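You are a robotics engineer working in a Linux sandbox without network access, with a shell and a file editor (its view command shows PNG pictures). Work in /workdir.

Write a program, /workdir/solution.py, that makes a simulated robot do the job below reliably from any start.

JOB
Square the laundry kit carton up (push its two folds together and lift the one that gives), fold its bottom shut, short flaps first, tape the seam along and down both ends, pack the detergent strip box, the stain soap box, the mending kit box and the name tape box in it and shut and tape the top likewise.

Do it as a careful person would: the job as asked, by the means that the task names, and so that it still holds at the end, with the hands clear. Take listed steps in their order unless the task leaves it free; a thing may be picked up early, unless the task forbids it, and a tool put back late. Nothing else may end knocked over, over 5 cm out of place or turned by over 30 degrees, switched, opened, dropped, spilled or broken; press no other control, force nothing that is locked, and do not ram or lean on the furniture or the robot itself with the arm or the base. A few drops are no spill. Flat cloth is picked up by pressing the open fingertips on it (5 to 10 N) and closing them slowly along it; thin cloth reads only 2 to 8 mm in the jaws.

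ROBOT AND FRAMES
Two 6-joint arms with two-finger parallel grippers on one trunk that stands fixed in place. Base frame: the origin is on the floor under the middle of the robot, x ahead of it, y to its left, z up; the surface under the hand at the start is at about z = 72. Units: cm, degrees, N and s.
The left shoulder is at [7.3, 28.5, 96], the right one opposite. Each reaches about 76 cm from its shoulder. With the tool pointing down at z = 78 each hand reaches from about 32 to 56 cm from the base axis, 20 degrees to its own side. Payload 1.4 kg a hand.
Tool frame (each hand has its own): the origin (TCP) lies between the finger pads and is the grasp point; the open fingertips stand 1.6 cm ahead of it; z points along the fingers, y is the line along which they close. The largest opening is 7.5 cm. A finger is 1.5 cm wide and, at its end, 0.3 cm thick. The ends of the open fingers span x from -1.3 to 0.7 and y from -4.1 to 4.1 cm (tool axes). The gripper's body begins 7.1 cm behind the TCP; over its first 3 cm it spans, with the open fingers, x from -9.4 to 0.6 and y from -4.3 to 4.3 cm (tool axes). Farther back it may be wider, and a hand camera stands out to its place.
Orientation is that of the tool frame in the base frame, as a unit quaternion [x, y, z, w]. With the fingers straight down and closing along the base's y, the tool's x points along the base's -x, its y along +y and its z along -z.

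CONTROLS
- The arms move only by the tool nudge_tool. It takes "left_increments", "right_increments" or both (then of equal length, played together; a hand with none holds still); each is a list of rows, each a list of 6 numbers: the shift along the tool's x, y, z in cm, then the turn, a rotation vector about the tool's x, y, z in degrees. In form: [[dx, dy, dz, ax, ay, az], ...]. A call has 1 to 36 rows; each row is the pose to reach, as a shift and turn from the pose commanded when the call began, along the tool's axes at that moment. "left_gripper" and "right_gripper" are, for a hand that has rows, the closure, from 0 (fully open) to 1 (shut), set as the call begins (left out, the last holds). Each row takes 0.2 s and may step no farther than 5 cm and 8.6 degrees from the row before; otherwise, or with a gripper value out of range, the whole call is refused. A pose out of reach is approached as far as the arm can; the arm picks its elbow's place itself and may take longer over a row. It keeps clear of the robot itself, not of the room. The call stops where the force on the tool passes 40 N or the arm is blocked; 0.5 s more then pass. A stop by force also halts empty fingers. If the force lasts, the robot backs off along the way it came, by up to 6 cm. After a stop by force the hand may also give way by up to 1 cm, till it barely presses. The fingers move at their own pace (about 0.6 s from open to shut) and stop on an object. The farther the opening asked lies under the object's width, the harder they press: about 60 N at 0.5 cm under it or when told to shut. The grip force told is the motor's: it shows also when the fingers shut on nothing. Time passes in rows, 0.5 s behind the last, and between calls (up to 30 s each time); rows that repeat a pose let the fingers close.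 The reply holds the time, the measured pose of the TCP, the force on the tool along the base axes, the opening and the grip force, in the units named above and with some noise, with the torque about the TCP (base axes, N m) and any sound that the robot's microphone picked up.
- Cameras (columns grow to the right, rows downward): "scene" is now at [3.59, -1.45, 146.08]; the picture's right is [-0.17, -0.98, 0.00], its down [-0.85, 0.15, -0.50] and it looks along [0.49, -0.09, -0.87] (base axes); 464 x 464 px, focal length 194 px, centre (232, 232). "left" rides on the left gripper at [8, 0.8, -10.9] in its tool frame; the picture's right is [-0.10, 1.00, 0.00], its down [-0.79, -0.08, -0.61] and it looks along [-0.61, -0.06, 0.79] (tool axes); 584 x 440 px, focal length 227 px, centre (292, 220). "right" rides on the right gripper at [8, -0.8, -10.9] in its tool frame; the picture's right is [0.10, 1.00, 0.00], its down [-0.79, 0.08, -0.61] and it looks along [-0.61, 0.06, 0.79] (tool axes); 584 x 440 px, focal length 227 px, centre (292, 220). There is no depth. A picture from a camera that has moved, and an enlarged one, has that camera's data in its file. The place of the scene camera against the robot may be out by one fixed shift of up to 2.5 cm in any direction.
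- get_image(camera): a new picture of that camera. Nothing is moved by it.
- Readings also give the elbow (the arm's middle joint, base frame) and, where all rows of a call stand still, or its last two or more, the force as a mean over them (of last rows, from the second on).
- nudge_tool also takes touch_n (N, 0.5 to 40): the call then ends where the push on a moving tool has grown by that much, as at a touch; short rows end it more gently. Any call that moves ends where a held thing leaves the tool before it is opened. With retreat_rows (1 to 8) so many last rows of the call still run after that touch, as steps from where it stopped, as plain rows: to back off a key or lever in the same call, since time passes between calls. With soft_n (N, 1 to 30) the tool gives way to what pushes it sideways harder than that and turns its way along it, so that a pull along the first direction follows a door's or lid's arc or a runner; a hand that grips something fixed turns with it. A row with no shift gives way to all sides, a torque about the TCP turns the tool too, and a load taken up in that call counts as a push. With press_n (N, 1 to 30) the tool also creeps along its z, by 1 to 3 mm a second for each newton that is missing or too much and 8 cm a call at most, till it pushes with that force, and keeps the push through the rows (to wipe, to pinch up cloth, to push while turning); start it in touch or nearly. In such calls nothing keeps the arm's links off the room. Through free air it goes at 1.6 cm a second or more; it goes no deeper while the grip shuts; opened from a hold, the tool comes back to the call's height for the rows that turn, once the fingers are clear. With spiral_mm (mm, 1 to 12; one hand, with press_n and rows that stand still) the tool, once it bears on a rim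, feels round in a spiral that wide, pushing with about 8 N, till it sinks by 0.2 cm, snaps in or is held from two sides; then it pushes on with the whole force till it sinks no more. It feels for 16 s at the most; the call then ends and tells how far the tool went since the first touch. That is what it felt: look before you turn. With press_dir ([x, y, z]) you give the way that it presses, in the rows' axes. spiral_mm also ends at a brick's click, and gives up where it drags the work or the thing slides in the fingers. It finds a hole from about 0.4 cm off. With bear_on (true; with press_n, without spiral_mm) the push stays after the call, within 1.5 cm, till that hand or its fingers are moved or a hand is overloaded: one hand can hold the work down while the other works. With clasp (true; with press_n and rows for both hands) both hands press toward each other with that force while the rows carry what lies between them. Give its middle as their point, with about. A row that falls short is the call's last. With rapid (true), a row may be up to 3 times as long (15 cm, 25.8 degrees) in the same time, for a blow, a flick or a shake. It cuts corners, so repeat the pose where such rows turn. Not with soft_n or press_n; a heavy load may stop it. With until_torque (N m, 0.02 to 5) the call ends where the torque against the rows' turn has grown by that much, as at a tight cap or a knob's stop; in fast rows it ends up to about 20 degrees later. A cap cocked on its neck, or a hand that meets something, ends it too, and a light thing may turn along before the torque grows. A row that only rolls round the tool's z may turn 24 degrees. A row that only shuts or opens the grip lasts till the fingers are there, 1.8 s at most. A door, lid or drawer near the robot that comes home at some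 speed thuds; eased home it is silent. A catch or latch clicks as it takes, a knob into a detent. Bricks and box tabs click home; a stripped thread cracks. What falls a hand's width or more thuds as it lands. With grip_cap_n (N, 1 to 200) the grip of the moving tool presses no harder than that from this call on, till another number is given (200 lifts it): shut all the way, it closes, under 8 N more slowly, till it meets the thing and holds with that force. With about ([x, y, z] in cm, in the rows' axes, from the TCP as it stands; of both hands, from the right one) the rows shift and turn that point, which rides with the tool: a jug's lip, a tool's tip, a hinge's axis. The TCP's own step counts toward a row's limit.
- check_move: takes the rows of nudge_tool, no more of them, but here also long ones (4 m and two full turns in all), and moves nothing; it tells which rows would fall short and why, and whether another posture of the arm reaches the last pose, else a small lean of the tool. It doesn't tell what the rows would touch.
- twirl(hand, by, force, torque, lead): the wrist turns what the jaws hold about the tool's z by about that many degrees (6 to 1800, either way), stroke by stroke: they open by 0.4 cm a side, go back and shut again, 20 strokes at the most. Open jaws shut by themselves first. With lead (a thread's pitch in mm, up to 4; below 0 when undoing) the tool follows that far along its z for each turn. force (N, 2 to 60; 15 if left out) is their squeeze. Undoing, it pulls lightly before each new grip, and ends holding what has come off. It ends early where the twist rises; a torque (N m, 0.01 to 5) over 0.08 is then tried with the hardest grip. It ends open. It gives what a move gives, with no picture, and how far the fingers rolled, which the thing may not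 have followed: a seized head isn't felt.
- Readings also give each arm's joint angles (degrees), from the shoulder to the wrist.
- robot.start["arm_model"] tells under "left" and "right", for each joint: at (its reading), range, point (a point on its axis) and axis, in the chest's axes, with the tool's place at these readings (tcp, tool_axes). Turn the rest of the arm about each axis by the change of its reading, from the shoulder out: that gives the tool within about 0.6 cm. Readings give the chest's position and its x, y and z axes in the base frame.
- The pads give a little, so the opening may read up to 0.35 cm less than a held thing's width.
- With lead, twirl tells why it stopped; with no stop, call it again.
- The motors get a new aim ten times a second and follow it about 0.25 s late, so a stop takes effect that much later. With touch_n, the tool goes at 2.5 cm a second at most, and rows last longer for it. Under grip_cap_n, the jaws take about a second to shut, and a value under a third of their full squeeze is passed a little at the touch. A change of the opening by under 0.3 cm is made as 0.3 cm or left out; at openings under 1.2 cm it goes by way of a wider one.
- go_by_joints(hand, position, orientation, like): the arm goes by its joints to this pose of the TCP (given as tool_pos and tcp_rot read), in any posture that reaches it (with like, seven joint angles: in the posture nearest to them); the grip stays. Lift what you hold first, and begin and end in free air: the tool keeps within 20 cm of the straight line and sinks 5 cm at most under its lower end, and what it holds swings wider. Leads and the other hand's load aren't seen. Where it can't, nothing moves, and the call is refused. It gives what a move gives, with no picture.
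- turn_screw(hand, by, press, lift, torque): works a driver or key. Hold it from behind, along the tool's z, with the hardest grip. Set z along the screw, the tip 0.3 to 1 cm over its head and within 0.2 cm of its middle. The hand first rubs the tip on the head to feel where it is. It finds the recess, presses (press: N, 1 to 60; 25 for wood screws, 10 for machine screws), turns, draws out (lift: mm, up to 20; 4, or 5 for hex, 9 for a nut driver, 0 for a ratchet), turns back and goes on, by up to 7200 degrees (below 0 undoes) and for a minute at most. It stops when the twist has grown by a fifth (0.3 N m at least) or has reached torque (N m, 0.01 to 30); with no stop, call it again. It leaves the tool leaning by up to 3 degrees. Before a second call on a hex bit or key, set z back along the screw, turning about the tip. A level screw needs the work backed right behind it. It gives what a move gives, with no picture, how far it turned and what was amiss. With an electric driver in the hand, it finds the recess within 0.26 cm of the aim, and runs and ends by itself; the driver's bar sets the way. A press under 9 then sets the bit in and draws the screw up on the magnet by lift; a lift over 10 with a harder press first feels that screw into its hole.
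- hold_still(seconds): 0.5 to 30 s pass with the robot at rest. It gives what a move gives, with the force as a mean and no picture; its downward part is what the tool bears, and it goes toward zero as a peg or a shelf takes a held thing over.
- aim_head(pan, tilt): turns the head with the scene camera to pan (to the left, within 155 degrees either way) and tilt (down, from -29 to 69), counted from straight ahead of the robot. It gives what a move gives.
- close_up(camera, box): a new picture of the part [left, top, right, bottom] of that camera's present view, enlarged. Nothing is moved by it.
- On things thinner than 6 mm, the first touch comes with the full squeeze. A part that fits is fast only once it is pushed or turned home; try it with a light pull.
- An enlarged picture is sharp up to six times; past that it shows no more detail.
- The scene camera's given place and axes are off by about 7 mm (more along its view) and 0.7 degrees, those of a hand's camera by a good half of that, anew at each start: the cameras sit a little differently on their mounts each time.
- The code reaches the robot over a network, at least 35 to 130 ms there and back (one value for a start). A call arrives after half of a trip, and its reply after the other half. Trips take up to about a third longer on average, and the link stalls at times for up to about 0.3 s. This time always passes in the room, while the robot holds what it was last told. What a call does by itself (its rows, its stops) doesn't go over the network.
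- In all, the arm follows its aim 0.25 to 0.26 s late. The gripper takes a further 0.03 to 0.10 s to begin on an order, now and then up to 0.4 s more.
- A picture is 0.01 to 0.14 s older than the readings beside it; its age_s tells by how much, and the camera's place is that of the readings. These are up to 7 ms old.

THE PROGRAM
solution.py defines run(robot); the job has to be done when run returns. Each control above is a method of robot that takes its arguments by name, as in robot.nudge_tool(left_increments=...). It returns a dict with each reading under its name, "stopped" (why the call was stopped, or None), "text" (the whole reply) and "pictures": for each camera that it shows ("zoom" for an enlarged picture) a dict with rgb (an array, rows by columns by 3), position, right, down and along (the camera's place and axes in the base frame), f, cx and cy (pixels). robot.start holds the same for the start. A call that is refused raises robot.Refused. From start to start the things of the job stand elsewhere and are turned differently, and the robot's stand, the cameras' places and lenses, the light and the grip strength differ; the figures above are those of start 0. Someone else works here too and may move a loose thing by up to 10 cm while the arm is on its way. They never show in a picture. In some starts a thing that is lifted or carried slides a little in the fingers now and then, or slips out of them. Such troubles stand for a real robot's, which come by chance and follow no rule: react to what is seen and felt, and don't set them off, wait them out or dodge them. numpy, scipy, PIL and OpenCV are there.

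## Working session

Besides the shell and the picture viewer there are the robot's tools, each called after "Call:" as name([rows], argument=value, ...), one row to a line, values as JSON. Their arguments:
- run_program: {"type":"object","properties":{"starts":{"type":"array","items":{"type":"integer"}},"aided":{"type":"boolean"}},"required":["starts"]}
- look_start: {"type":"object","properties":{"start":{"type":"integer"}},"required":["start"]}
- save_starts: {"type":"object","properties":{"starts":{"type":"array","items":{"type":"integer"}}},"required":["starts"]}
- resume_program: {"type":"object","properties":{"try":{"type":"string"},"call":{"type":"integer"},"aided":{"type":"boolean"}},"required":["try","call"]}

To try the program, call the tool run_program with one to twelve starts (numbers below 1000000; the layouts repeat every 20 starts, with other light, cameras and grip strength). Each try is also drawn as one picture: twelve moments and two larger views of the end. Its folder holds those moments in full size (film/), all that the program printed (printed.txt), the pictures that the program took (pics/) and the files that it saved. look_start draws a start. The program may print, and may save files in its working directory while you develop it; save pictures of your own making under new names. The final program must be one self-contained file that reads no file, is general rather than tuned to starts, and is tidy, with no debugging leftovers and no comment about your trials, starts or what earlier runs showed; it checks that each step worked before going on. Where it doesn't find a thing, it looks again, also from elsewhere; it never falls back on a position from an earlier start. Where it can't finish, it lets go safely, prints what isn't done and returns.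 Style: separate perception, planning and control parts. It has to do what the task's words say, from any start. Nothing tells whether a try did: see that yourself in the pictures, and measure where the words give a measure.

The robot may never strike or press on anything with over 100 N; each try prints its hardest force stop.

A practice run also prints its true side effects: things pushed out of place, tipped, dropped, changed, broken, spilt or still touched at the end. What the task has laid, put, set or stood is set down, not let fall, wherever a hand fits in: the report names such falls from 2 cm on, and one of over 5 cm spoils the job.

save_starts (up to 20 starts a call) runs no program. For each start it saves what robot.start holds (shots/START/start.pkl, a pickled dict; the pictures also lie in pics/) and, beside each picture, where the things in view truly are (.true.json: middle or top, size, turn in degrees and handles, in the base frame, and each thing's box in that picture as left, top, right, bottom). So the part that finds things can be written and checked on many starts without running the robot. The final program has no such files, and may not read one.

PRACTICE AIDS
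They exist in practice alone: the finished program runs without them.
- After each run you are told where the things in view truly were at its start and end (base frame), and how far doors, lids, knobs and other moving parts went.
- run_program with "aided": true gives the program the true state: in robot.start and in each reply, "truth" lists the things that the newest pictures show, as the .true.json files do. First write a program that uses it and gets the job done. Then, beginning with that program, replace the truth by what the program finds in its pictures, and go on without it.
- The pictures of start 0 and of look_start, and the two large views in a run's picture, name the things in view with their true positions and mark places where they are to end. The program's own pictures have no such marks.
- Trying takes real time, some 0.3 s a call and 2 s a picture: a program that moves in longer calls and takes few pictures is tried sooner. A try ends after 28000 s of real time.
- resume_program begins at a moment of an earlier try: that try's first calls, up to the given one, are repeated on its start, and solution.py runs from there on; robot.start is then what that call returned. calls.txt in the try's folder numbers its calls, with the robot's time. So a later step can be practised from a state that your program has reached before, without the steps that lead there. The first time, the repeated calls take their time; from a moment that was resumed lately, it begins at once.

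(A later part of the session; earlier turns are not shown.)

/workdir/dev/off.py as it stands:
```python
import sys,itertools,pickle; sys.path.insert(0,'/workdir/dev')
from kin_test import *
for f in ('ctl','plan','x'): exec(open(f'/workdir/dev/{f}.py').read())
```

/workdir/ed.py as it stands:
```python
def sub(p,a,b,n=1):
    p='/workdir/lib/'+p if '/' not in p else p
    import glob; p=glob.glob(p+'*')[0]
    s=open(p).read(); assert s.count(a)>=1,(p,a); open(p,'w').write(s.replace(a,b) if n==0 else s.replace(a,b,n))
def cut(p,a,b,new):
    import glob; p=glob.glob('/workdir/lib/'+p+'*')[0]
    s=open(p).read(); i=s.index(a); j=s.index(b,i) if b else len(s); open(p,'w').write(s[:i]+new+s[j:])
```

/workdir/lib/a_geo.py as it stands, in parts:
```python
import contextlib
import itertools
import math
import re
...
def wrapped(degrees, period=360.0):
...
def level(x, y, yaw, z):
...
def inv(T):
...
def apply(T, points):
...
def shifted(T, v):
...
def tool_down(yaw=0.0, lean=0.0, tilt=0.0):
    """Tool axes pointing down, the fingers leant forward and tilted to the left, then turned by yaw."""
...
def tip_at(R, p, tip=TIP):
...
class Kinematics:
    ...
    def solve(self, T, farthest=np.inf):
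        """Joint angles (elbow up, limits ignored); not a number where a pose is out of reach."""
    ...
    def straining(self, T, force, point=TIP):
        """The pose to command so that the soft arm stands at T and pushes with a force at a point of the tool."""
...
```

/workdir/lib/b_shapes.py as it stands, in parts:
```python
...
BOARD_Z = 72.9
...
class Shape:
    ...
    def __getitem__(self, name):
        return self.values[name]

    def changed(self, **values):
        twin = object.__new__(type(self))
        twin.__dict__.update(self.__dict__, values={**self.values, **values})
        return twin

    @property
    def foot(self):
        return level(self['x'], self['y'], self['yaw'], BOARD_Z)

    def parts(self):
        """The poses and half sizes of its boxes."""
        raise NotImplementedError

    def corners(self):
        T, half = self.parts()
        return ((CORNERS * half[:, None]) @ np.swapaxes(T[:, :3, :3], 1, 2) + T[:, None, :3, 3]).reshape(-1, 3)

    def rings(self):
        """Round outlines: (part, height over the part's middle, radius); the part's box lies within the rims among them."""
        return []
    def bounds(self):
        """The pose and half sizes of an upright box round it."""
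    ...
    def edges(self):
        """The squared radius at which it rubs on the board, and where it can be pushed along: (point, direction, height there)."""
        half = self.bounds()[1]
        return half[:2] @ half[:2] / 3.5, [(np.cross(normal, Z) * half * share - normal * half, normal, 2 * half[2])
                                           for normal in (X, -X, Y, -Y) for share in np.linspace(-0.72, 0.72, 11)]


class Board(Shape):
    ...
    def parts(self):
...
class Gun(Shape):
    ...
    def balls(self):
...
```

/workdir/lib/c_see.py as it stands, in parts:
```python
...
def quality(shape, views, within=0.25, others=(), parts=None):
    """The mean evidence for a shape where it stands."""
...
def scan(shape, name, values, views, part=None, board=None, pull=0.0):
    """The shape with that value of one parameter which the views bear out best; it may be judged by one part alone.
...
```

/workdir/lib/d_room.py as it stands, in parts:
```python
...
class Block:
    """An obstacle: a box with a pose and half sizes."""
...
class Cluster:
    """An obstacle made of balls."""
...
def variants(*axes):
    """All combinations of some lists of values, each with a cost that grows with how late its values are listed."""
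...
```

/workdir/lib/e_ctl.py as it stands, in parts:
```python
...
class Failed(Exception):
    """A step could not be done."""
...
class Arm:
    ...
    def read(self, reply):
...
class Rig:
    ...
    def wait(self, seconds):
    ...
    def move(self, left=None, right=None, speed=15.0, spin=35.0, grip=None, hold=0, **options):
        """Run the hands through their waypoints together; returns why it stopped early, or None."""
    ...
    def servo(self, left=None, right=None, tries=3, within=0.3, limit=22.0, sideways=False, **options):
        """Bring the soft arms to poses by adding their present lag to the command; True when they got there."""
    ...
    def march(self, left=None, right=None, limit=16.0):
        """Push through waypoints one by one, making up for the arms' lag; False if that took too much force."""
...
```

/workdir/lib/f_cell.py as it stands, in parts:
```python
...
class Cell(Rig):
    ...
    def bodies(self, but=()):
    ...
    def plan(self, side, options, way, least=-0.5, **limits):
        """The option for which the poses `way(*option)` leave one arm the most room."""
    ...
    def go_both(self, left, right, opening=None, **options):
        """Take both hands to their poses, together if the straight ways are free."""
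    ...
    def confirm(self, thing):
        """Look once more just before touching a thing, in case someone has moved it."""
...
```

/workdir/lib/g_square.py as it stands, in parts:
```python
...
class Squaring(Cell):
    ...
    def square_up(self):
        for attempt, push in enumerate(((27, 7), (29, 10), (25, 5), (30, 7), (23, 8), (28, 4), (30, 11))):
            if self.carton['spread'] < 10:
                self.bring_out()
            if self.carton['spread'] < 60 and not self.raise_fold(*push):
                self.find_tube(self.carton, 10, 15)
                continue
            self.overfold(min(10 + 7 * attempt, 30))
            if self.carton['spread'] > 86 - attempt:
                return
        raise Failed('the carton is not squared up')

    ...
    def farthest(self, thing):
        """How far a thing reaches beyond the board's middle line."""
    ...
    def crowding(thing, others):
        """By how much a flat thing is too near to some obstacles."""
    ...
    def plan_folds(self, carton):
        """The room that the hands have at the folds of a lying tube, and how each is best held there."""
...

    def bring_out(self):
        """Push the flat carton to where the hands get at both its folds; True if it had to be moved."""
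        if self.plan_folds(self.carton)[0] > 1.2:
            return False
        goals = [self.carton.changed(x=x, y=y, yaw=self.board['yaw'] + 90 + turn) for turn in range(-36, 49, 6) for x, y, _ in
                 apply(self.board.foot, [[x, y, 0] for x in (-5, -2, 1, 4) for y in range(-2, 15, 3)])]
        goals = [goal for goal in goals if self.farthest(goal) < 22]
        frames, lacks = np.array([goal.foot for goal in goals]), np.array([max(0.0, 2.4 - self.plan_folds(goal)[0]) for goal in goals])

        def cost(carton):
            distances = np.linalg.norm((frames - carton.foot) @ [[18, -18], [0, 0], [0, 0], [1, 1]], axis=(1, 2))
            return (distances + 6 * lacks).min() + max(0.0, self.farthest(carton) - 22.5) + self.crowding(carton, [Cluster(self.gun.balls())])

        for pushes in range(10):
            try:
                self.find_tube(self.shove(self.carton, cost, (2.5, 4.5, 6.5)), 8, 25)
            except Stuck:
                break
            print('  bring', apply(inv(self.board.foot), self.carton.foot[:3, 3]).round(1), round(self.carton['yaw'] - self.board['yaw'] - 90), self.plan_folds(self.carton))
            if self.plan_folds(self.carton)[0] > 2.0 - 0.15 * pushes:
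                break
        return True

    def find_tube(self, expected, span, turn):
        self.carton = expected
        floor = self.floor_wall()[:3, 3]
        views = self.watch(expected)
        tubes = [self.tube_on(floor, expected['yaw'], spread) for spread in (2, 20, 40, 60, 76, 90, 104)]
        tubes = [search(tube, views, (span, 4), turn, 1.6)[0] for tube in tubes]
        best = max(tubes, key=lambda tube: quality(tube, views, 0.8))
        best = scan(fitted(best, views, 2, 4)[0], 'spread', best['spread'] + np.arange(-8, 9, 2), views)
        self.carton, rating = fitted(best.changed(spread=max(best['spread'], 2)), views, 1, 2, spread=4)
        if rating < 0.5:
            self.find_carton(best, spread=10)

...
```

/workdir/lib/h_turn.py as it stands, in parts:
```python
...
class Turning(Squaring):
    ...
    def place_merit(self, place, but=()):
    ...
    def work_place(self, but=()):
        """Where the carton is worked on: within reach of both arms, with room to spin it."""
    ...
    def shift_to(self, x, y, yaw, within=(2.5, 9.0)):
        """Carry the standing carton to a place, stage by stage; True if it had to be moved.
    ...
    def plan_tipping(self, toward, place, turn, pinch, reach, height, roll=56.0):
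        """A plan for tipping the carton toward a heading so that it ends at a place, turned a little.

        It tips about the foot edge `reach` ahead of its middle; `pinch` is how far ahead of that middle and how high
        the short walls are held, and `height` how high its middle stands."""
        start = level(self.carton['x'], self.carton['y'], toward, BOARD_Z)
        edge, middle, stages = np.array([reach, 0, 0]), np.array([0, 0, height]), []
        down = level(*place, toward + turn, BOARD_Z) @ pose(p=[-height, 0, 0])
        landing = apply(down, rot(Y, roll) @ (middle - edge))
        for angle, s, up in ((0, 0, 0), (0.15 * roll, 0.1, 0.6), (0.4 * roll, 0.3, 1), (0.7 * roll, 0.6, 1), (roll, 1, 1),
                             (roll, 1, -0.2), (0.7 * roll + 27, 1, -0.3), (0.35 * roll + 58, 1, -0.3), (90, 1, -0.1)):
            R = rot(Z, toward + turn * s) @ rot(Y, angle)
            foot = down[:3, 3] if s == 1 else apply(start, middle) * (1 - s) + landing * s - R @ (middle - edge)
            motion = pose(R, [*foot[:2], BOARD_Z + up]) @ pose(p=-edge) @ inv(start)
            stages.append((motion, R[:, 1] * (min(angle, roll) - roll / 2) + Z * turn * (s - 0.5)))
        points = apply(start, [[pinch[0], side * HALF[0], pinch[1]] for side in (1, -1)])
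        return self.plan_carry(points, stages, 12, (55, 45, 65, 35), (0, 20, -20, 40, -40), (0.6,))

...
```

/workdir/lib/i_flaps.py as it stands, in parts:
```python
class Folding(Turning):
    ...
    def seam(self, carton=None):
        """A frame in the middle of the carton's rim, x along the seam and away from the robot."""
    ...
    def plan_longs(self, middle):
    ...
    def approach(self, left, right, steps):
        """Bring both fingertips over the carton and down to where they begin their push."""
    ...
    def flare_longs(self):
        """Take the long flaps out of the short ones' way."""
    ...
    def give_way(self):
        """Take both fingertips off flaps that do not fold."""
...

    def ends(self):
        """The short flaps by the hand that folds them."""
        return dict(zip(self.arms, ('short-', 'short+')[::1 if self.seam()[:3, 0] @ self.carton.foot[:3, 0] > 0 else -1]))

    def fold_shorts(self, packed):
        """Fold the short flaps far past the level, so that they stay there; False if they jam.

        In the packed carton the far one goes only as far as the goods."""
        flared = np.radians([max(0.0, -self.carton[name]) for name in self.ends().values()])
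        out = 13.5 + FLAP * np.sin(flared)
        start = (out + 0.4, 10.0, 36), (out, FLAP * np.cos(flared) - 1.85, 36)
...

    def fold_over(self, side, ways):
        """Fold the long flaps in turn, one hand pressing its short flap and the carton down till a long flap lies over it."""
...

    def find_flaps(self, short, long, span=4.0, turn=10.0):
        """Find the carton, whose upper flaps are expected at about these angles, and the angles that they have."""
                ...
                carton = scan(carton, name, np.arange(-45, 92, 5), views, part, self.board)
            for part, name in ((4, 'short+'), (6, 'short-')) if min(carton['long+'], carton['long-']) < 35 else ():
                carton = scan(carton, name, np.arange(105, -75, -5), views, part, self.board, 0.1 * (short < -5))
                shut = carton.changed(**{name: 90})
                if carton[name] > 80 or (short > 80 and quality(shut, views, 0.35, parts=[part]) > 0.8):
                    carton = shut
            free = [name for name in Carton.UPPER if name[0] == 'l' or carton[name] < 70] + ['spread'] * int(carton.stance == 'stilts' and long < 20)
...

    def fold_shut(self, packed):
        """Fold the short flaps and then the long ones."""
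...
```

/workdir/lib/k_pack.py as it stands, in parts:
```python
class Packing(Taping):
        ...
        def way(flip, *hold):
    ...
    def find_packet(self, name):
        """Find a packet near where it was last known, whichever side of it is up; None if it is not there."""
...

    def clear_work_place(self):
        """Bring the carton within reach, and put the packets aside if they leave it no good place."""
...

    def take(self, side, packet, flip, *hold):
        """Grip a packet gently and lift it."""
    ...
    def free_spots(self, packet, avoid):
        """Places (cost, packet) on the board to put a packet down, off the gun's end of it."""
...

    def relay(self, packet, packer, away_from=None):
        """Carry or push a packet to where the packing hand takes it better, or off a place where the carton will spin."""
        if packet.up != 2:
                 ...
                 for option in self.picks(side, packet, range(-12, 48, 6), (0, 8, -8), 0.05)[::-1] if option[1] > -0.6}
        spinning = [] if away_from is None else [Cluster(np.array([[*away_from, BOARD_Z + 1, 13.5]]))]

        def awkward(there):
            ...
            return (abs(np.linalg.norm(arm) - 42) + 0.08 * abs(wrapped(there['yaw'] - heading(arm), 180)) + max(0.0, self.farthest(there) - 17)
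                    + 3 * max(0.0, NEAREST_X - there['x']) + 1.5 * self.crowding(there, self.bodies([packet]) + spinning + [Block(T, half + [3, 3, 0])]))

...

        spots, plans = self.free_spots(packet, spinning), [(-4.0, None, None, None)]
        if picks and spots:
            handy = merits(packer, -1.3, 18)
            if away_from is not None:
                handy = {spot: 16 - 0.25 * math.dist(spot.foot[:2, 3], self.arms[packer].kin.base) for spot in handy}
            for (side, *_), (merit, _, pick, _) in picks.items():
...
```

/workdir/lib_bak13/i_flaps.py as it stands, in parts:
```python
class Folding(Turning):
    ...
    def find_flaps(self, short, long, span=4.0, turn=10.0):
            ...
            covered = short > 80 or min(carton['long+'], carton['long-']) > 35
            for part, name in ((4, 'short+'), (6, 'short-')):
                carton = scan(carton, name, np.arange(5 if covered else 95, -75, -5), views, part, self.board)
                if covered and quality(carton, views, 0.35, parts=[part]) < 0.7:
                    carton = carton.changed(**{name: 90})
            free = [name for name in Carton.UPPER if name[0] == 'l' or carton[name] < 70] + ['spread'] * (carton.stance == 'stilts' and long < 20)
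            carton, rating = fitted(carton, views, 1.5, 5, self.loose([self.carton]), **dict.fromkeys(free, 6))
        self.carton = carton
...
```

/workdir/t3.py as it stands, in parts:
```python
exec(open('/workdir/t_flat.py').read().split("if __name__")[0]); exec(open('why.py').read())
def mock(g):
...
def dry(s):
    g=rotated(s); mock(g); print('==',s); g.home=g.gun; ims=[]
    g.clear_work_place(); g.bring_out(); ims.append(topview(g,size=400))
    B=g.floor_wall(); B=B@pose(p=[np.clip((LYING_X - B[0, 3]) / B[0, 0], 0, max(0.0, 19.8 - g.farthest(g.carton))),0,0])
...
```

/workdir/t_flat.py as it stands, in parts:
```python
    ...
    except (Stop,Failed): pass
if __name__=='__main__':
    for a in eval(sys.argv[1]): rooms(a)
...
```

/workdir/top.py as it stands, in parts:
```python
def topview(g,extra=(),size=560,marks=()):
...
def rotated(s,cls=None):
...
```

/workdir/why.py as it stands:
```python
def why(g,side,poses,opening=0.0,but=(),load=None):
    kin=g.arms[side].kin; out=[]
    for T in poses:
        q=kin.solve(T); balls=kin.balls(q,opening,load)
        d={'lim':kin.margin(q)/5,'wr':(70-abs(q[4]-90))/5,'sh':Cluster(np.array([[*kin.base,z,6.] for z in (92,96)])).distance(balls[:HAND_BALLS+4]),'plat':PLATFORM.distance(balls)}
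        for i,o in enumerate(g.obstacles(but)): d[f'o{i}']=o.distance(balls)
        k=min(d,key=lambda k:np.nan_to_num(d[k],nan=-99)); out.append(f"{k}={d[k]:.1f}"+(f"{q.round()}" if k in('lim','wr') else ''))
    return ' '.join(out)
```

```bash
cd /workdir; python3 tr.py 144_start42 543 640 f | cut -c1-160; cat lib/e_ctl.py | sed -n 60,214p
```

```text
545 34.7,-2.3,78/-27 Bt-20 Ft-17 Lt-31 Rt-35 | upr 36,-2/-27 90,-34,-14,-30,-25
550 34.7,-2.3,78/-27 Bt-20 Ft-17 Lt-31 Rt-35 | upr 36,-2/-27 90,-34,-18,-30,-24
571 34.5,-2.2,78/-27 Bt-20 Ft-17 Lt98 Rt70 | upr 36,-2/-27 90,-34,-18,-30,-24
575 34.5,-2.1,78/-27 Bt-20 Ft-17 Lt98 Rt70 | upr 36,-2/-27 90,70,-23,90,-22
607 36.3,0.7,78/-24 Bt31 Ft52 Lt98 Rt89 | upr 36,-2/-27 90,70,-23,90,-22
612 36.3,0.7,78/-24 Bt31 Ft52 Lt98 Rt89 | upr 38,1/-23 90,90,52,90,29
624 35.2,-8.1,78/-11 Bt31 Ft52 Lt98 Rt89 | upr 37,-8/-23 90,90,52,90,29
629 35.2,-8.1,78/-11 Bt31 Ft52 Lt98 Rt89 | upr 37,-8/-11 90,90,52,90,29

    def balls(self):
        return self.kin.balls(self.q, self.width, self.load)


class Rig:
    """The robot, commanded by absolute poses."""

    def __init__(self, robot):
        self.robot = robot
        self.left, self.right = Arm('left', robot.start), Arm('right', robot.start)
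        self.arms = {'left': self.left, 'right': self.right}
        self.reply = robot.start
        self.heard = []

    def other(self, side):
        return self.right if side == 'left' else self.left

    def call(self, name, **arguments):
        try:
            reply = getattr(self.robot, name)(**arguments)
        except self.robot.Refused as refusal:
            raise Refusal(f'a call was refused ({refusal})') from None
        if 'left_tool_pos' in reply:
            self.reply = reply
            for arm in self.arms.values():
                arm.read(reply)
        if reply.get('heard'):
            self.heard.append(str(reply['heard']))
        return reply

    def jump(self, side, aim):
        """Send an arm in free air to a near pose by its joints; False if that is refused."""
        arm = self.arms[side]
        told = arm.offset(aim, -1)
        try:
            self.call('go_by_joints', hand=side, position=told[:3, 3].tolist(),
                      orientation=Rotation.from_matrix(told[:3, :3]).as_quat().tolist(), like=self.reply[side + '_joint angles'])
        except Refusal:
            return False
        arm.aim, arm.astray = aim, False
        return True

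    def settle(self, side):
        """After a stop, tell an arm in free air its aim afresh, so that the steps that follow count from a known pose."""
        arm = self.arms[side]
        if arm.astray or (arm.load is None and gap(arm.aim, arm.pose)[0] > 2.2):
            if not self.jump(side, arm.kin.reachable(shifted(arm.pose, 0.5 * Z))):
                arm.aim = arm.pose.copy()

    def wait(self, seconds):
        self.call('hold_still', seconds=seconds)

    def move(self, left=None, right=None, speed=15.0, spin=35.0, grip=None, hold=0, **options):
        """Run the hands through their waypoints together; returns why it stopped early, or None."""
        paths = {side: [self.arms[side].aim, *self.arms[side].kin.reachable(np.reshape(way, (-1, 4, 4)))]
                 for side, way in (('left', left), ('right', right)) if way is not None}
        legs = max(len(path) for path in paths.values())
        paths = {side: path + [path[-1]] * (legs - len(path)) for side, path in paths.items()}
        rows = {side: [] for side in paths}
        for i in range(1, legs):
            gaps = [gap(path[i - 1], path[i]) for path in paths.values()]
            n = max(1, math.ceil(max(max(d / min(0.2 * speed, 4.5), a / min(0.2 * spin, 8.0)) for d, a in gaps) - 1e-6))
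            for side, path in paths.items():
                rows[side] += [between(path[i - 1], path[i], (k + 1) / n) for k in range(n)]
        rows = {side: way + [way[-1]] * hold for side, way in rows.items()}
        total = len(next(iter(rows.values())))
        size = math.ceil(total / math.ceil(total / 36))
        for first in range(0, total, size):
            why = self.play({side: way[first:first + size] for side, way in rows.items()}, grip or {}, options)
            if why:
                return why
        return None

    def reach(self, **arguments):
        """A move that has to get through."""
        if self.move(**arguments):
            raise Upset('an arm was held up')

    def play(self, rows, grip, options):
        arguments = dict(options)
        for side, way in rows.items():
            told = self.arms[side].offset(np.array([self.arms[side].aim] + way), -1)
            for i in range(1, len(told)):
                excess = max(np.divide(gap(told[i - 1], told[i]), (4.9, 8.5)))
                if excess > 1:
                    told[i] = between(told[i - 1], told[i], 1 / excess)
                    way[i - 1] = self.arms[side].offset(told[i], 1)
            steps = inv(told[0]) @ told[1:]
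            arguments[side + '_increments'] = np.hstack([steps[:, :3, 3], rotvec(steps[:, :3, :3])]).round(3).tolist()
            if side in grip:
                arguments[side + '_gripper'] = float(np.clip(1 - grip[side] / OPEN, 0, 1))
        reply = self.call('nudge_tool', **arguments)
        short = [key for key in reply if 'out of reach' in key]
        if short:
            self.wait(0.6)
        for side, way in rows.items():
            arm = self.arms[side]
            if any(side in key for key in short):
                arm.aim, arm.astray = arm.pose.copy(), True
            elif reply['stopped']:
                arm.aim, arm.astray = self.aim_after_stop(arm, [arm.aim] + way, reply['stopped']), True
            else:
                arm.aim = way[-1]
        for arm in self.arms.values():
            gone = f'({arm.side} hand): the held thing left' in str(reply['stopped'])
            if arm.load is not None and (gone or arm.width < 1.0):
                arm.load = None
                raise Slip(f'the {arm.held.name} has slipped out of the fingers')
        return reply['stopped'] or (str(reply[short[0]]) if short else None)

    @staticmethod
    def aim_after_stop(arm, rows, why):
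        """After a touch the command lies on the rows, as far along as the tool got; else it lies at the tool."""
        if "on the row's line" not in why:
            return arm.pose.copy()
        last = min(int(re.search(r'row (\d+)', why).group(1)), len(rows) - 1)
        near = [between(rows[i], rows[i + 1], s) for i in range(max(0, last - 4), last) for s in np.linspace(0, 1, 21)]
        return min(near, key=lambda T: np.hypot(*np.multiply(gap(T, arm.pose), (1, 0.1))))

    def servo(self, left=None, right=None, tries=3, within=0.3, limit=22.0, sideways=False, **options):
        """Bring the soft arms to poses by adding their present lag to the command; True when they got there."""
        goals = {side: T for side, T in (('left', left), ('right', right)) if T is not None}
        for _ in range(tries):
            aims = {}
            for side, T in goals.items():
                arm = self.arms[side]
                lag = arm.aim[:3, 3] - arm.pose[:3, 3]
                if sideways:
                    lag[2] = np.clip(lag[2], -0.8, 1.2)
                aims[side] = pose(arm.aim[:3, :3] @ arm.pose[:3, :3].T @ T[:3, :3], T[:3, 3] + lag)
            if self.move(**aims, **options):
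                return False
            misses = [self.arms[side].tip - apply(T, TIP) for side, T in goals.items()]
            if max(np.linalg.norm(miss[:2] if sideways else miss) for miss in misses) < within:
                return True
            if max(np.linalg.norm(self.arms[side].force) for side in goals) > limit:
                break
        return False

    def march(self, left=None, right=None, limit=16.0):
        """Push through waypoints one by one, making up for the arms' lag; False if that took too much force."""
        ways = {side: way for side, way in (('left', left), ('right', right)) if way is not None}
        for goals in zip(*ways.values()):
            self.servo(**dict(zip(ways, goals)), tries=2, within=0.6, limit=limit, sideways=True, speed=4)
            if self.reply['stopped'] or max(np.linalg.norm(self.arms[side].force) for side in ways) > limit:
                return False
        return True

    def follow(self, side, postures, goal, **options):
        """Move one arm along straight lines of its joints to a pose."""
        kin, way = self.arms[side].kin, []
        for a, b in zip(postures, postures[1:]):
            way += list(kin.forward(np.linspace(a, b, int(np.abs(b - a).max() / 5.5) + 2)[1:]))
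        return self.move(**{side: way[:-1] + [goal]}, **{'speed': 22, 'spin': 42, **options})
```

```bash
cd /workdir; cp -r lib lib_bak23; cat > e1.py <<'EOF'
from ed import *
sub('h_',"""((0, 0, 0), (0.15 * roll, 0.1, 0.6), (0.4 * roll, 0.3, 1), (0.7 * roll, 0.6, 1), (roll, 1, 1),""",
"""((0, 0, 0), (0.15 * roll, 0.1, 1), (0.4 * roll, 0.3, 1.8), (0.7 * roll, 0.6, 2.1), (roll, 1, 1.9),""")
cut('i_','    def ends(self):','    def fold_shorts',
'''    def handed(self, kind):
        """The short or the long flaps by the hand that folds them."""
        aligned = self.seam()[:3, 0] @ self.carton.foot[:3, 0] > 0
        return dict(zip(self.arms, (kind + '+', kind + '-')[::1 if aligned == (kind == 'long') else -1]))

''')
sub('i_','self.ends()',"self.handed('short')",0)
cut('i_','    def fold_over(self','    def find_flaps',
'''    def bear_down(self, side, more):
        """Lower a fingertip till it is felt to bear on what is under it, and press that much more."""
        arm = self.arms[side]
        for _ in range(5):
            self.move(**{side: shifted(arm.aim, -0.55 * Z)}, speed=3, hold=2)
            if arm.force[2] > 5:
                break
        if arm.force[2] < 5 + more:
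            self.move(**{side: arm.kin.straining(arm.aim, -more * Z)}, speed=2)
        print('  bears', side, (arm.tip - self.seam()[:3, 3])[2].round(1), arm.force.round())

    def hold_short(self, side, folding):
        """Press one hand's short flap and the carton down, clear of the other hand's way `folding`; returns the way back up."""
        arm, other = self.arms[side], self.other(side)
        S, (T, half) = self.seam(), self.carton.parts()
        swept = Cluster(other.kin.balls(other.kin.solve(np.array(folding))).reshape(-1, 4))

        def over(yaw, lean, out, height):
            return S @ tip_at(tool_down(-arm.way * yaw, lean), [-arm.way * out, 3.0 * arm.way, height])

        hold = self.plan(side, variants((85, 72, 98, 60), (32, 26, 38), (7.3, 6.3)), lambda *c: [over(*c, height) for height in (11, -1)], -2.0,
                         but=[self.carton], touch=[Block(T[i], half[i]) for i in (5, 7)], avoid=[swept])
        self.go_both(**{side: over(*hold, 11), other.side: folding[0]}, opening=0.0)
        self.confirm(self.carton)
        self.move(**{side: over(*hold, 3)}, speed=8)
        self.servo(**{side: over(*hold, -0.5)}, tries=1, speed=4)
        self.bear_down(side, 8)
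        return [over(*hold, 4), over(*hold, 11)]

    def fold_in_turn(self, last, ways):
        """Fold one long flap and then the other, so that a hand always presses the carton down."""
        first, leaving = self.other(last).side, []
        if self.carton.covered:
            self.approach(*ways.values(), self.LONG)
        else:
            leaving = self.hold_short(last, ways[first](*self.LONG)) + ways[last](self.LONG[0])
            self.move(**{first: ways[first](self.LONG[1])}, speed=8)
        folded = self.march(**{first: ways[first](*self.LONG[2:7])})
        if folded:
            self.servo(**{first: ways[first]((2.9, 1.0, 46))[0]}, tries=1, sideways=True, speed=3)
            self.bear_down(first, 5)
        self.move(**{last: leaving + ways[last](self.LONG[1])}, speed=8)
        return folded and self.march(**{last: ways[last](*self.LONG[2:7])})

    def fold_longs(self, last):
        """Fold the long flaps, together or with one hand last, and press their creases; False if they are held up."""
        left, right = self.plan_longs(-2.0 * self.arms[last].way if last and not self.carton.covered else 0.0)
        if last:
            folded = self.fold_in_turn(last, dict(left=left, right=right))
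        else:
            self.approach(left, right, self.LONG)
            folded = self.march(left(*self.LONG[2:7]), right(*self.LONG[2:7]))
        if not folded:
            return self.give_way()
        self.move(left(self.LONG[7]), right(self.LONG[7]), speed=4)
        self.move(left((2.9, 0.4, 46, 0, 10)), right((2.9, 0.4, 46, 0, 10)), speed=2)
        self.wait(20)
        leaving = (3.3, 2.6, 44), (5, 6, 44), (9, 12, 40)
        self.move(left(*leaving), right(*leaving), speed=8)
        return True

''')
sub('i_',"""            for part, name in ((4, 'short+'), (6, 'short-')) if min(carton['long+'], carton['long-']) < 35 else ():
                carton = scan(carton, name, np.arange(105, -75, -5), views, part, self.board, 0.1 * (short < -5))
                shut = carton.changed(**{name: 90})
                if carton[name] > 80 or (short > 80 and quality(shut, views, 0.35, parts=[part]) > 0.8):
""","""            for part, name in ((4, 'short+'), (6, 'short-')):
                shut = carton.changed(**{name: 90})
                if not carton.covered:
                    carton = scan(carton, name, np.arange(105, -75, -5), views, part, self.board, 0.1 * (short < -5))
                if carton.covered or carton[name] > 80 or (short > 80 and quality(shut, views, 0.35, parts=[part]) > 0.8):
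""")
cut('i_','    def fold_shut(self',None,
'''    def tuck_shorts(self, packed, afresh):
        """Fold the short flaps in between the flared long ones; returns the hands whose flap has not stayed level."""
        for again in range(3):
            if self.carton['spread'] > 94 or max(self.carton['long+'], self.carton['long-']) > -4 or (afresh and not again):
                self.flare_longs()
                self.find_flaps(self.carton['short+'], -18)
        self.find_flaps(90 if self.fold_shorts(packed) else 0, -12)
        return [side for side, name in self.handed('short').items() if self.carton[name] <= 80]

    def fold_shut(self, packed):
        """Fold the short flaps and then the long ones."""
        place = self.work_place()
        if packed:
            self.find_flaps(-28, -15)
        for attempt in range(6):
            off = wrapped(self.carton['yaw'] + 19, 180)
            if self.shift_to(*place, self.carton['yaw'] - off + np.clip(off, -8, 6), (3.5 if attempt else 5, 12)) and (packed or attempt):
                self.find_flaps(self.carton['short+'], self.carton['long+'])
            if self.carton.covered:
                lagging = [min(self.arms, key=lambda side: self.carton[self.handed('long')[side]])]
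            else:
                lagging = self.tuck_shorts(packed, attempt > 0) or ['right'] * packed
            if len(lagging) < 2 and min(self.carton['short+'], self.carton['short-']) > 50:
                self.find_flaps(90, 52 if self.fold_longs(*lagging or [None]) else 0)
                if min(self.carton['long+'], self.carton['long-']) > 35:
                    return
            self.upsets += 1
        raise Failed('the flaps do not fold shut')
''')
sub('b_','''    @property
    def rim(self):''','''    @property
    def covered(self):
        """Whether an upper long flap is folded so far that the short ones must lie under it."""
        return max(self['long+'], self['long-']) > 38

    @property
    def rim(self):''')
EOF
python3 e1.py; grep -n "covered\|'long+'" lib/[fhjkm]*.py | cut -c1-160; cat top.py | head -40; cut -c1-150 runs/144_start20/log.txt | head -40
```

```text
lib/j_tape.py:337:        for name in ('long+', 'long-'):
lib/j_tape.py:339:        if not whole or min(self.carton['long+'], self.carton['long-']) < 90 or not self.shows_tape(views):
def topview(g,extra=(),size=560,marks=()):
    im=np.full((size,size,3),255,np.uint8); k=size/125
    P=lambda p:(int((45-p[1])*k),int((95-p[0])*k))
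    def poly(pts,c,t=1): cv2.polylines(im,[np.array([P(p) for p in pts])],True,c,t,cv2.LINE_AA)
    def box(T,h,c,t=1):
        pts=apply(T,CORNERS*h)[:,:2].astype(np.float32); poly(cv2.convexHull(pts)[:,0],c,t)
    for x in range(-20,100,10): cv2.line(im,P((x,45)),P((x,-80)),(235,235,235)); cv2.putText(im,str(x),(0,P((x,0))[1]),0,.35,(0,0,0))
    for y in range(-80,50,10): cv2.line(im,P((95,y)),P((-30,y)),(235,235,235)); cv2.putText(im,str(y),(P((0,y))[0],size-3),0,.35,(0,0,0))
    box(g.board.foot,[17,44,0],(0,0,0)); box(PLATFORM.T,PLATFORM.half,(120,120,120),2)
    poly(apply(g.board.foot,[[19.5,34,0],[19.5,-34,0]]),(0,160,0))
    for a in g.arms.values():
        for r in (30,46.5,57.5): cv2.circle(im,P(a.kin.base),int(r*k),(255,200,200) if a.side=='left' else (200,200,255),1,cv2.LINE_AA)
        cv2.circle(im,P(a.kin.base),int(6*k),(0,0,0),1)
    for t,c in [(t,(30,90,160)) for t in g.loose()]+[(t,(200,0,200)) for t in extra]:
        if isinstance(t,Gun):
            for b in t.balls(): cv2.circle(im,P(b),int(b[3]*k),c,1,cv2.LINE_AA)
        else:
            for T,h in zip(*t.parts()): box(T,h,c)
    for m in marks: cv2.circle(im,P(m),3,(0,0,255),-1)
    return im
def rotated(s,cls=None):
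    g=layout(s,cls or Job)
    if s in (0,9,10): g.gun=Gun(*apply(g.board.foot,[4.05,-32.05,0])[:2],g.board['yaw'])
    g.carton=g.carton.changed(spread=2)
    if s==16: x,y,_=apply(g.board.foot,[4.2,4,0]); g.carton=Carton(x,y,g.board['yaw']+105,'lying',spread=2)
    return g
#25 62s begin | 28,-27/41 2,0,0,0,0 
  shove carto right 2.9 [ 13.4 -12.8   0. ] 6.5 [48. 34. 48.] 16.4 14.8
  stroke [ 0.   0.1 -0.4] [ 0. -0.  5.]
-0.4 [ 0.1  0.1 -0.2] [-0. -1.  2.]
  bring [-3.7  0.4  0. ] 14 (np.float64(-2.4514544526850144), (0, 10, 22), (25, -7))
  shove carto right 0.4 [-18.6  -7.3   0. ] 6.5 [  0.  10. 180.] 15.4 8.3
  stroke [ 0.  -0.1 -0.8] [ 1. -1.  3.]
-0.5 [ 0.1 -0.1 -0.5] [-0. -1. -1.]
  bring [-5.9  2.   0. ] 31 (np.float64(-1.8597321327553602), (0, 10, 13), (-12, -7))
  shove carto right 3.8 [-18.6  -9.2   0. ] 6.5 [ 59.  10. -31.] 10.5 5.6
  stroke [ 0.1 -0.  -0.8] [-1.  1.  3.]
-0.8 [ 0.2 -0.1 -0.8] [2. 0. 2.]
  bring [-8.   2.3  0. ] 49 (np.float64(-3.0234698600427015), (12, 0, 22), (0, -7))
  relay mendi right 3.4 (180, 0, 18, 0) [42.  0.  0.]
  relay deter right 4.4 (0, 1.3, 0, 0) [ 52. -20.  90.]
#108 227s clear_ | 24,-21/90 3,0,0,0,0 
  folds -3.0 (12, 0, 22) (0, -7)
Stopped: the hands have no room at the folds. Not done: square the carton up; stand it on its top flaps; fold the bottom shut; tape the bottom; turn t
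```

```bash
cd /workdir; cat > e1.py <<'EOF'
from ed import *
sub('b_','''        """Whether an upper long flap is folded so far that the short ones must lie under it."""
        return max(self['long+'], self['long-']) > 38
''','''        """Whether an upper long flap lies over the shut short ones."""
        return max(self['long+'], self['long-']) > 38 and min(self['short+'], self['short-']) > 80
''')
EOF
python3 e1.py; ./mkj; cat t_flat.py | head -12; cat dry.py | head -40; cat > t4.py <<'EOF'
exec(open('/workdir/t_flat.py').read().split("if __name__")[0]); exec(open('why.py').read())
ims=[]
for s in (0,9,10):
    g=rotated(s)
    goals = [g.carton.changed(x=x, y=y, yaw=g.board['yaw'] + 90 + turn) for turn in range(-36, 49, 6) for x, y, _ in apply(g.board.foot, [[x, y, 0] for x in (-5, -2, 1, 4) for y in range(-2, 15, 3)])]
    goals = [goal for goal in goals if g.farthest(goal) < 22]
    lacks=np.array([max(0.0, 2.4 - g.plan_folds(goal)[0]) for goal in goals]); frames=np.array([goal.foot for goal in goals])
    d=np.linalg.norm((frames - g.carton.foot) @ [[18, -18], [0, 0], [0, 0], [1, 1]], axis=(1, 2))+6*lacks
    o=np.argsort(d)[:6]
    print(s,g.board.values,g.plan_folds(g.carton))
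    for i in o: print('  ',apply(inv(g.board.foot),goals[i].foot[:3,3]).round(1),round(goals[i]['yaw']-g.board['yaw']-90),lacks[i].round(1),d[i].round(1))
    ims.append(topview(g,[goals[o[0]]],size=460))
cv2.imwrite('v/m.png',np.hstack(ims))
EOF
time python3 t4.py
```

```text
exec(open('/workdir/dry.py').read()); exec(open('/workdir/top.py').read())
import sys
from multiprocessing import Pool
class Stop(Exception): pass
def stop(*a,**k): raise Stop
def rooms(a):
    s,bx,by,spin=a
    g=rotated(s); rec=[]
    def plan(side,options,way,least=-.5,**k):
        _,left,c,_=g.ranked(side,options,way,**k)[0]; rec.append((round(float(left),1),c)); return c
    g.plan=plan; g.go=g.go_both=g.move=g.make_way=stop
    x,y,_=apply(g.board.foot,[bx,by,0]); g.carton=flat=Carton(x,y,g.board['yaw']+90+spin,'lying',spread=2)
exec(open('/workdir/off.py').read())
for f in sorted(glob.glob('/workdir/lib/[g-m]_*.py')): exec(open(f).read())
def layout(s,cls):
    class R: start=pickle.load(open(f'/workdir/shots/{s}/start.pkl','rb'))
    T={}
    for k in (s,s+20):
      for f in glob.glob(f'/workdir/shots/{k}/pics/*.true.json'):
        j=json.load(open(f)); j=j if isinstance(j,list) else j.get('things',j)
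        for t in j: T[t['name']]=t
    g=cls(R); b=T['black work board']; g.board=Board(*b['centre'][:2],b['yaw']+90); g.margin=0
    g.gun=Gun(*apply(g.board.foot,[4.05,-32.05,0])[:2],g.board['yaw'])
    g.packets={n:Packet(*T[n]['centre'][:2],T[n]['yaw'],n) for n in Packet.KINDS if n in T}
    x,y,_=apply(g.board.foot,[-1,1,0]); g.carton=Carton(x,y,g.board['yaw']+90,'lying')
    return g
def state(run,n):
    src=open('/workdir/lib/dbg.py').read(); exec(src[src.index('def flat(o)'):src.index('def mark(')],globals())
    d=glob.glob(f'/workdir/runs/{run}*')[0]
    class R: start=pickle.load(open(f"/workdir/shots/{int(d.split('start')[1])%40}/start.pkl",'rb'))
    g=Job(R); S=pickle.load(open(d+'/state.pkl','rb')); n=max(k for k in S if k<=n)
    g.__dict__.update(unflat(pickle.loads(S[n]))); g.left,g.right=g.arms['left'],g.arms['right']; g.upsets=0; [(o.values.setdefault("pitch",0.),o.values.setdefault("rise",0.)) for o in (g.gun,g.home) if o is not None]; return g
0 {'x': 29.0, 'y': -27.9, 'yaw': -47.0} (np.float64(-3.148950370838892), (0, 30, 22), (0, -7))
   [4. 7. 0.] 18 0.4 15.9
   [1. 7. 0.] 30 0.1 16.3
   [-2. 10.  0.] 24 0.0 16.6
   [ 4. 10.  0.] 18 0.0 16.6
   [ 1. 10.  0.] 18 0.2 16.7
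   [ 1. 10.  0.] 24 0.1 17.3
9 {'x': 30.5, 'y': -28.2, 'yaw': -45.0} (np.float64(-1.5148604724337533), (0, 30, 22), (12, -7))
   [-2.  7.  0.] 18 0.3 13.5
   [4. 7. 0.] 18 0.0 13.6
   [-2.  7.  0.] 24 0.0 13.6
   [1. 7. 0.] 18 0.3 13.7
   [1. 7. 0.] 24 0.0 13.9
   [ 1. 10.  0.] 12 0.0 14.1
10 {'x': 30.9, 'y': -27.0, 'yaw': -44.0} (np.float64(-1.1725730651613446), (0, 30, 22), (12, -7))
   [-2.  7.  0.] 18 0.0 11.7
   [1. 7. 0.] 18 0.0 12.0
   [4. 4. 0.] 18 0.2 12.4
   [4. 7. 0.] 6 0.4 13.6
   [4. 7. 0.] 18 0.0 13.6
   [-2.  7.  0.] 24 0.0 13.6
real	0m37.745s
user	0m36.819s
sys	0m0.158s
```

View /workdir/v/m.png

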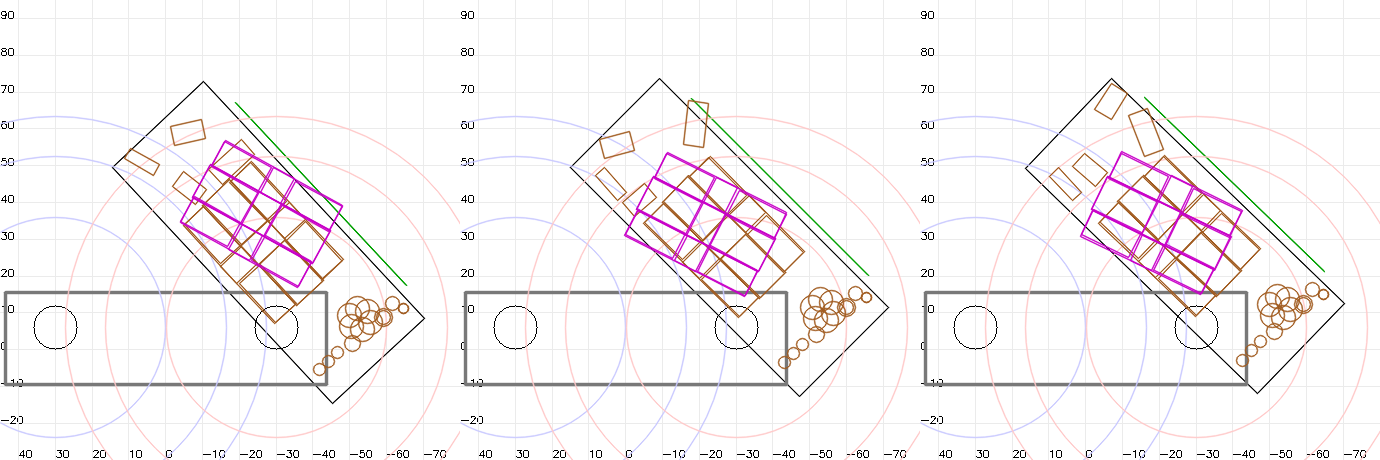

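```bash
cd /workdir; head -20 lib/a_geo.py; cat > e1.py <<'EOF'
from ed import *
cut('g_','    def bring_out(self)','        for pushes in range(10)',
'''    def hemmed_in(self):
        """Whether the carton lies flat where the hands do not get at both its folds."""
        return self.carton['spread'] < 10 and self.plan_folds(self.carton)[0] < 1.2

    @functools.cached_property
    def lies(self):
        """Ways for the flat carton to lie on the board, their frames, and the room that the hands would lack at its folds."""
        lies = [self.carton.changed(x=x, y=y, yaw=self.board['yaw'] + 90 + turn) for turn in range(-36, 49, 6) for x, y, _ in
                apply(self.board.foot, [[x, y, 0] for x in (-5, -2, 1, 4) for y in range(-2, 15, 3)])]
        lies = [lie for lie in lies if self.farthest(lie) < 22]
        return lies, np.array([lie.foot for lie in lies]), np.array([max(0.0, 2.4 - self.plan_folds(lie)[0]) for lie in lies])

    def best_lie(self, carton):
        """The cost of pushing the flat carton to a good way to lie, and that way. It is hard to push it away from the robot."""
        lies, frames, lacks = self.lies
        steps = frames - carton.foot
        outward = np.maximum(steps[:, :, 3] @ self.board.foot[:, 0], 0)
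        costs = np.linalg.norm(steps @ [[18, -18], [0, 0], [0, 0], [1, 1]], axis=(1, 2)) + 1.2 * outward + 6 * lacks
        return costs.min(), lies[costs.argmin()]

    def bring_out(self):
        """Push the flat carton to where the hands get at both its folds."""
        def cost(carton):
            return self.best_lie(carton)[0] + max(0.0, self.farthest(carton) - 22.5) + self.crowding(carton, [Cluster(self.gun.balls())])

''')
sub('g_','''                break
        return True

    def find_tube''','''                break

    def find_tube''')
sub('g_','''            if self.carton['spread'] < 10:
                self.bring_out()''','''            if self.hemmed_in():
                self.bring_out()''')
sub('b_','''        half = self.bounds()[1]
        return half[:2] @ half[:2] / 3.5, [(np.cross(normal, Z) * half * share - normal * half, normal, 2 * half[2])
                                           for normal in (X, -X, Y, -Y) for share in np.linspace(-0.72, 0.72, 11)]''',
'''        half = self.bounds()[1]
        span = np.maximum(0.72 * half, half - 1.8)
        return half[:2] @ half[:2] / 3.5, [(np.cross(normal, Z) * span * share - normal * half, normal, 2 * half[2])
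                                           for normal in (X, -X, Y, -Y) for share in np.linspace(-1, 1, 13)]''')
cut('k_','    def clear_work_place','    def take(',
'''    def put_aside(self, spaces, packer):
        """Take the packets off some spaces, as far as the hands can."""
        for name in 2 * list(self.packets)[::-1]:
            if self.crowding(self.packets[name], spaces) > 0.5 and self.find_packet(name):
                with contextlib.suppress(Stuck):
                    self.relay(self.packets[name], packer, spaces)

    def clear_work_place(self):
        """Bring the carton within reach, and put the packets aside if they are in its way or leave it no good place."""
        place = self.work_place(self.packets.values())
        spinning, packer = Cluster(np.array([[*place, BOARD_Z + 1, 13.5]])), self.packer(place)
        if self.hemmed_in():
            self.put_aside([Block(*self.best_lie(self.carton)[1].bounds()), spinning], packer)
            self.bring_out()
            for name, packet in list(self.packets.items()):
                if self.crowding(packet, [Block(*self.carton.bounds())]):
                    self.find_packet(name)
        if self.place_merit(self.work_place()) < self.place_merit(place, self.packets.values()) - 1.5:
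            self.put_aside([spinning], packer)

''')
sub('k_','''    def relay(self, packet, packer, away_from=None):
        """Carry or push a packet to where the packing hand takes it better, or off a place where the carton will spin."""''',
'''    def relay(self, packet, packer, spaces=()):
        """Carry or push a packet to where the packing hand takes it better, or off spaces that the carton needs."""''')
sub('k_','''        spinning = [] if away_from is None else [Cluster(np.array([[*away_from, BOARD_Z + 1, 13.5]]))]
''','')
sub('k_',"self.bodies([packet]) + spinning + [Block(T, half + [3, 3, 0])]))","[*self.bodies([packet]), *spaces, Block(T, half + [3, 3, 0])]))")
sub('k_',"self.free_spots(packet, spinning)","self.free_spots(packet, list(spaces))")
sub('k_',"            if away_from is not None:\n","            if spaces:\n")
sub('a_','import contextlib\n','import contextlib\nimport functools\n')
EOF
python3 e1.py; ./mkj; sed -i 's/g.clear_work_place(); g.bring_out();/g.clear_work_place();/' t3.py; cat > t4.py <<'EOF'
exec(open('t3.py').read().split('def dry')[0])
ims=[]
for s in (0,9,10):
    g=rotated(s); mock(g); print('==',s); g.home=g.gun
    g.clear_work_place(); ims.append(topview(g,size=460))
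cv2.imwrite('v/m.png',np.hstack(ims))
EOF
time python3 t4.py
```

```text
import contextlib
import itertools
import math
import re

import cv2
import numpy as np
from scipy.spatial.transform import Rotation

# ======================================================================================
# Geometry (cm, degrees; a pose is a 4 x 4 matrix)
# ======================================================================================

X, Y, Z = np.eye(3)


def unit(v):
    v = np.asarray(v, float)
    return v / np.linalg.norm(v, axis=-1, keepdims=True)

== 0
  relay mendi left 0.6 (180, -2.6, 6, 8) [ 44.   3. -60.]
  relay deter right 1.0 (0, 0, 36, -8) [ 58. -18.  30.]
  shove carto right 0.4 [-18.6  -7.3   0. ] 6.5 [ -0.  10. 180.] 16.6 7.6
  bring [-1.6  5.7  0. ] 14 (np.float64(-0.8094901226030402), (0, 10, 22), (0, -7))
  shove carto right 3.8 [-18.6  -5.5   0. ] 4.5 [ 61.  10. 180.] 7.6 2.6
  bring [-2.7  9.3  0. ] 22 (np.float64(2.5116645571569522), (0, 10, 22), (-25, -7))
== 9
  relay mendi right 1.8 (0, 0, 36, 0) [62. -8. 30.]
  shove carto right 1.7 [-18.6 -11.    0. ] 6.5 [-88.  10. -43.] 13.5 5.2
  bring [-1.5  4.5  0. ] 15 (np.float64(0.6458887136925189), (0, 10, 22), (-25, -7))
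  shove carto right 3.2 [-18.6 -11.    0. ] 4.5 [-75.  34. -30.] 5.2 1.5
  bring [-2.3  6.8  0. ] 26 (np.float64(2.517439567038033), (0, 10, 13), (-12, -7))
== 10
  shove carto right 1.4 [-18.6  -9.1   0. ] 6.5 [-85.  10.   5.] 11.7 3.1
  bring [-1.5  5.1  0. ] 15 (np.float64(1.3188677300542837), (0, 10, 22), (-25, -7))
  shove carto right 4.0 [-18.6  -3.6   0. ] 2.5 [ 64.  10. 180.] 3.1 0.7
  bring [-2.2  7.3  0. ] 18 (np.float64(2.446599692398637), (0, 10, 22), (-25, -7))
real	0m42.592s
user	0m42.309s
sys	0m0.084s
```

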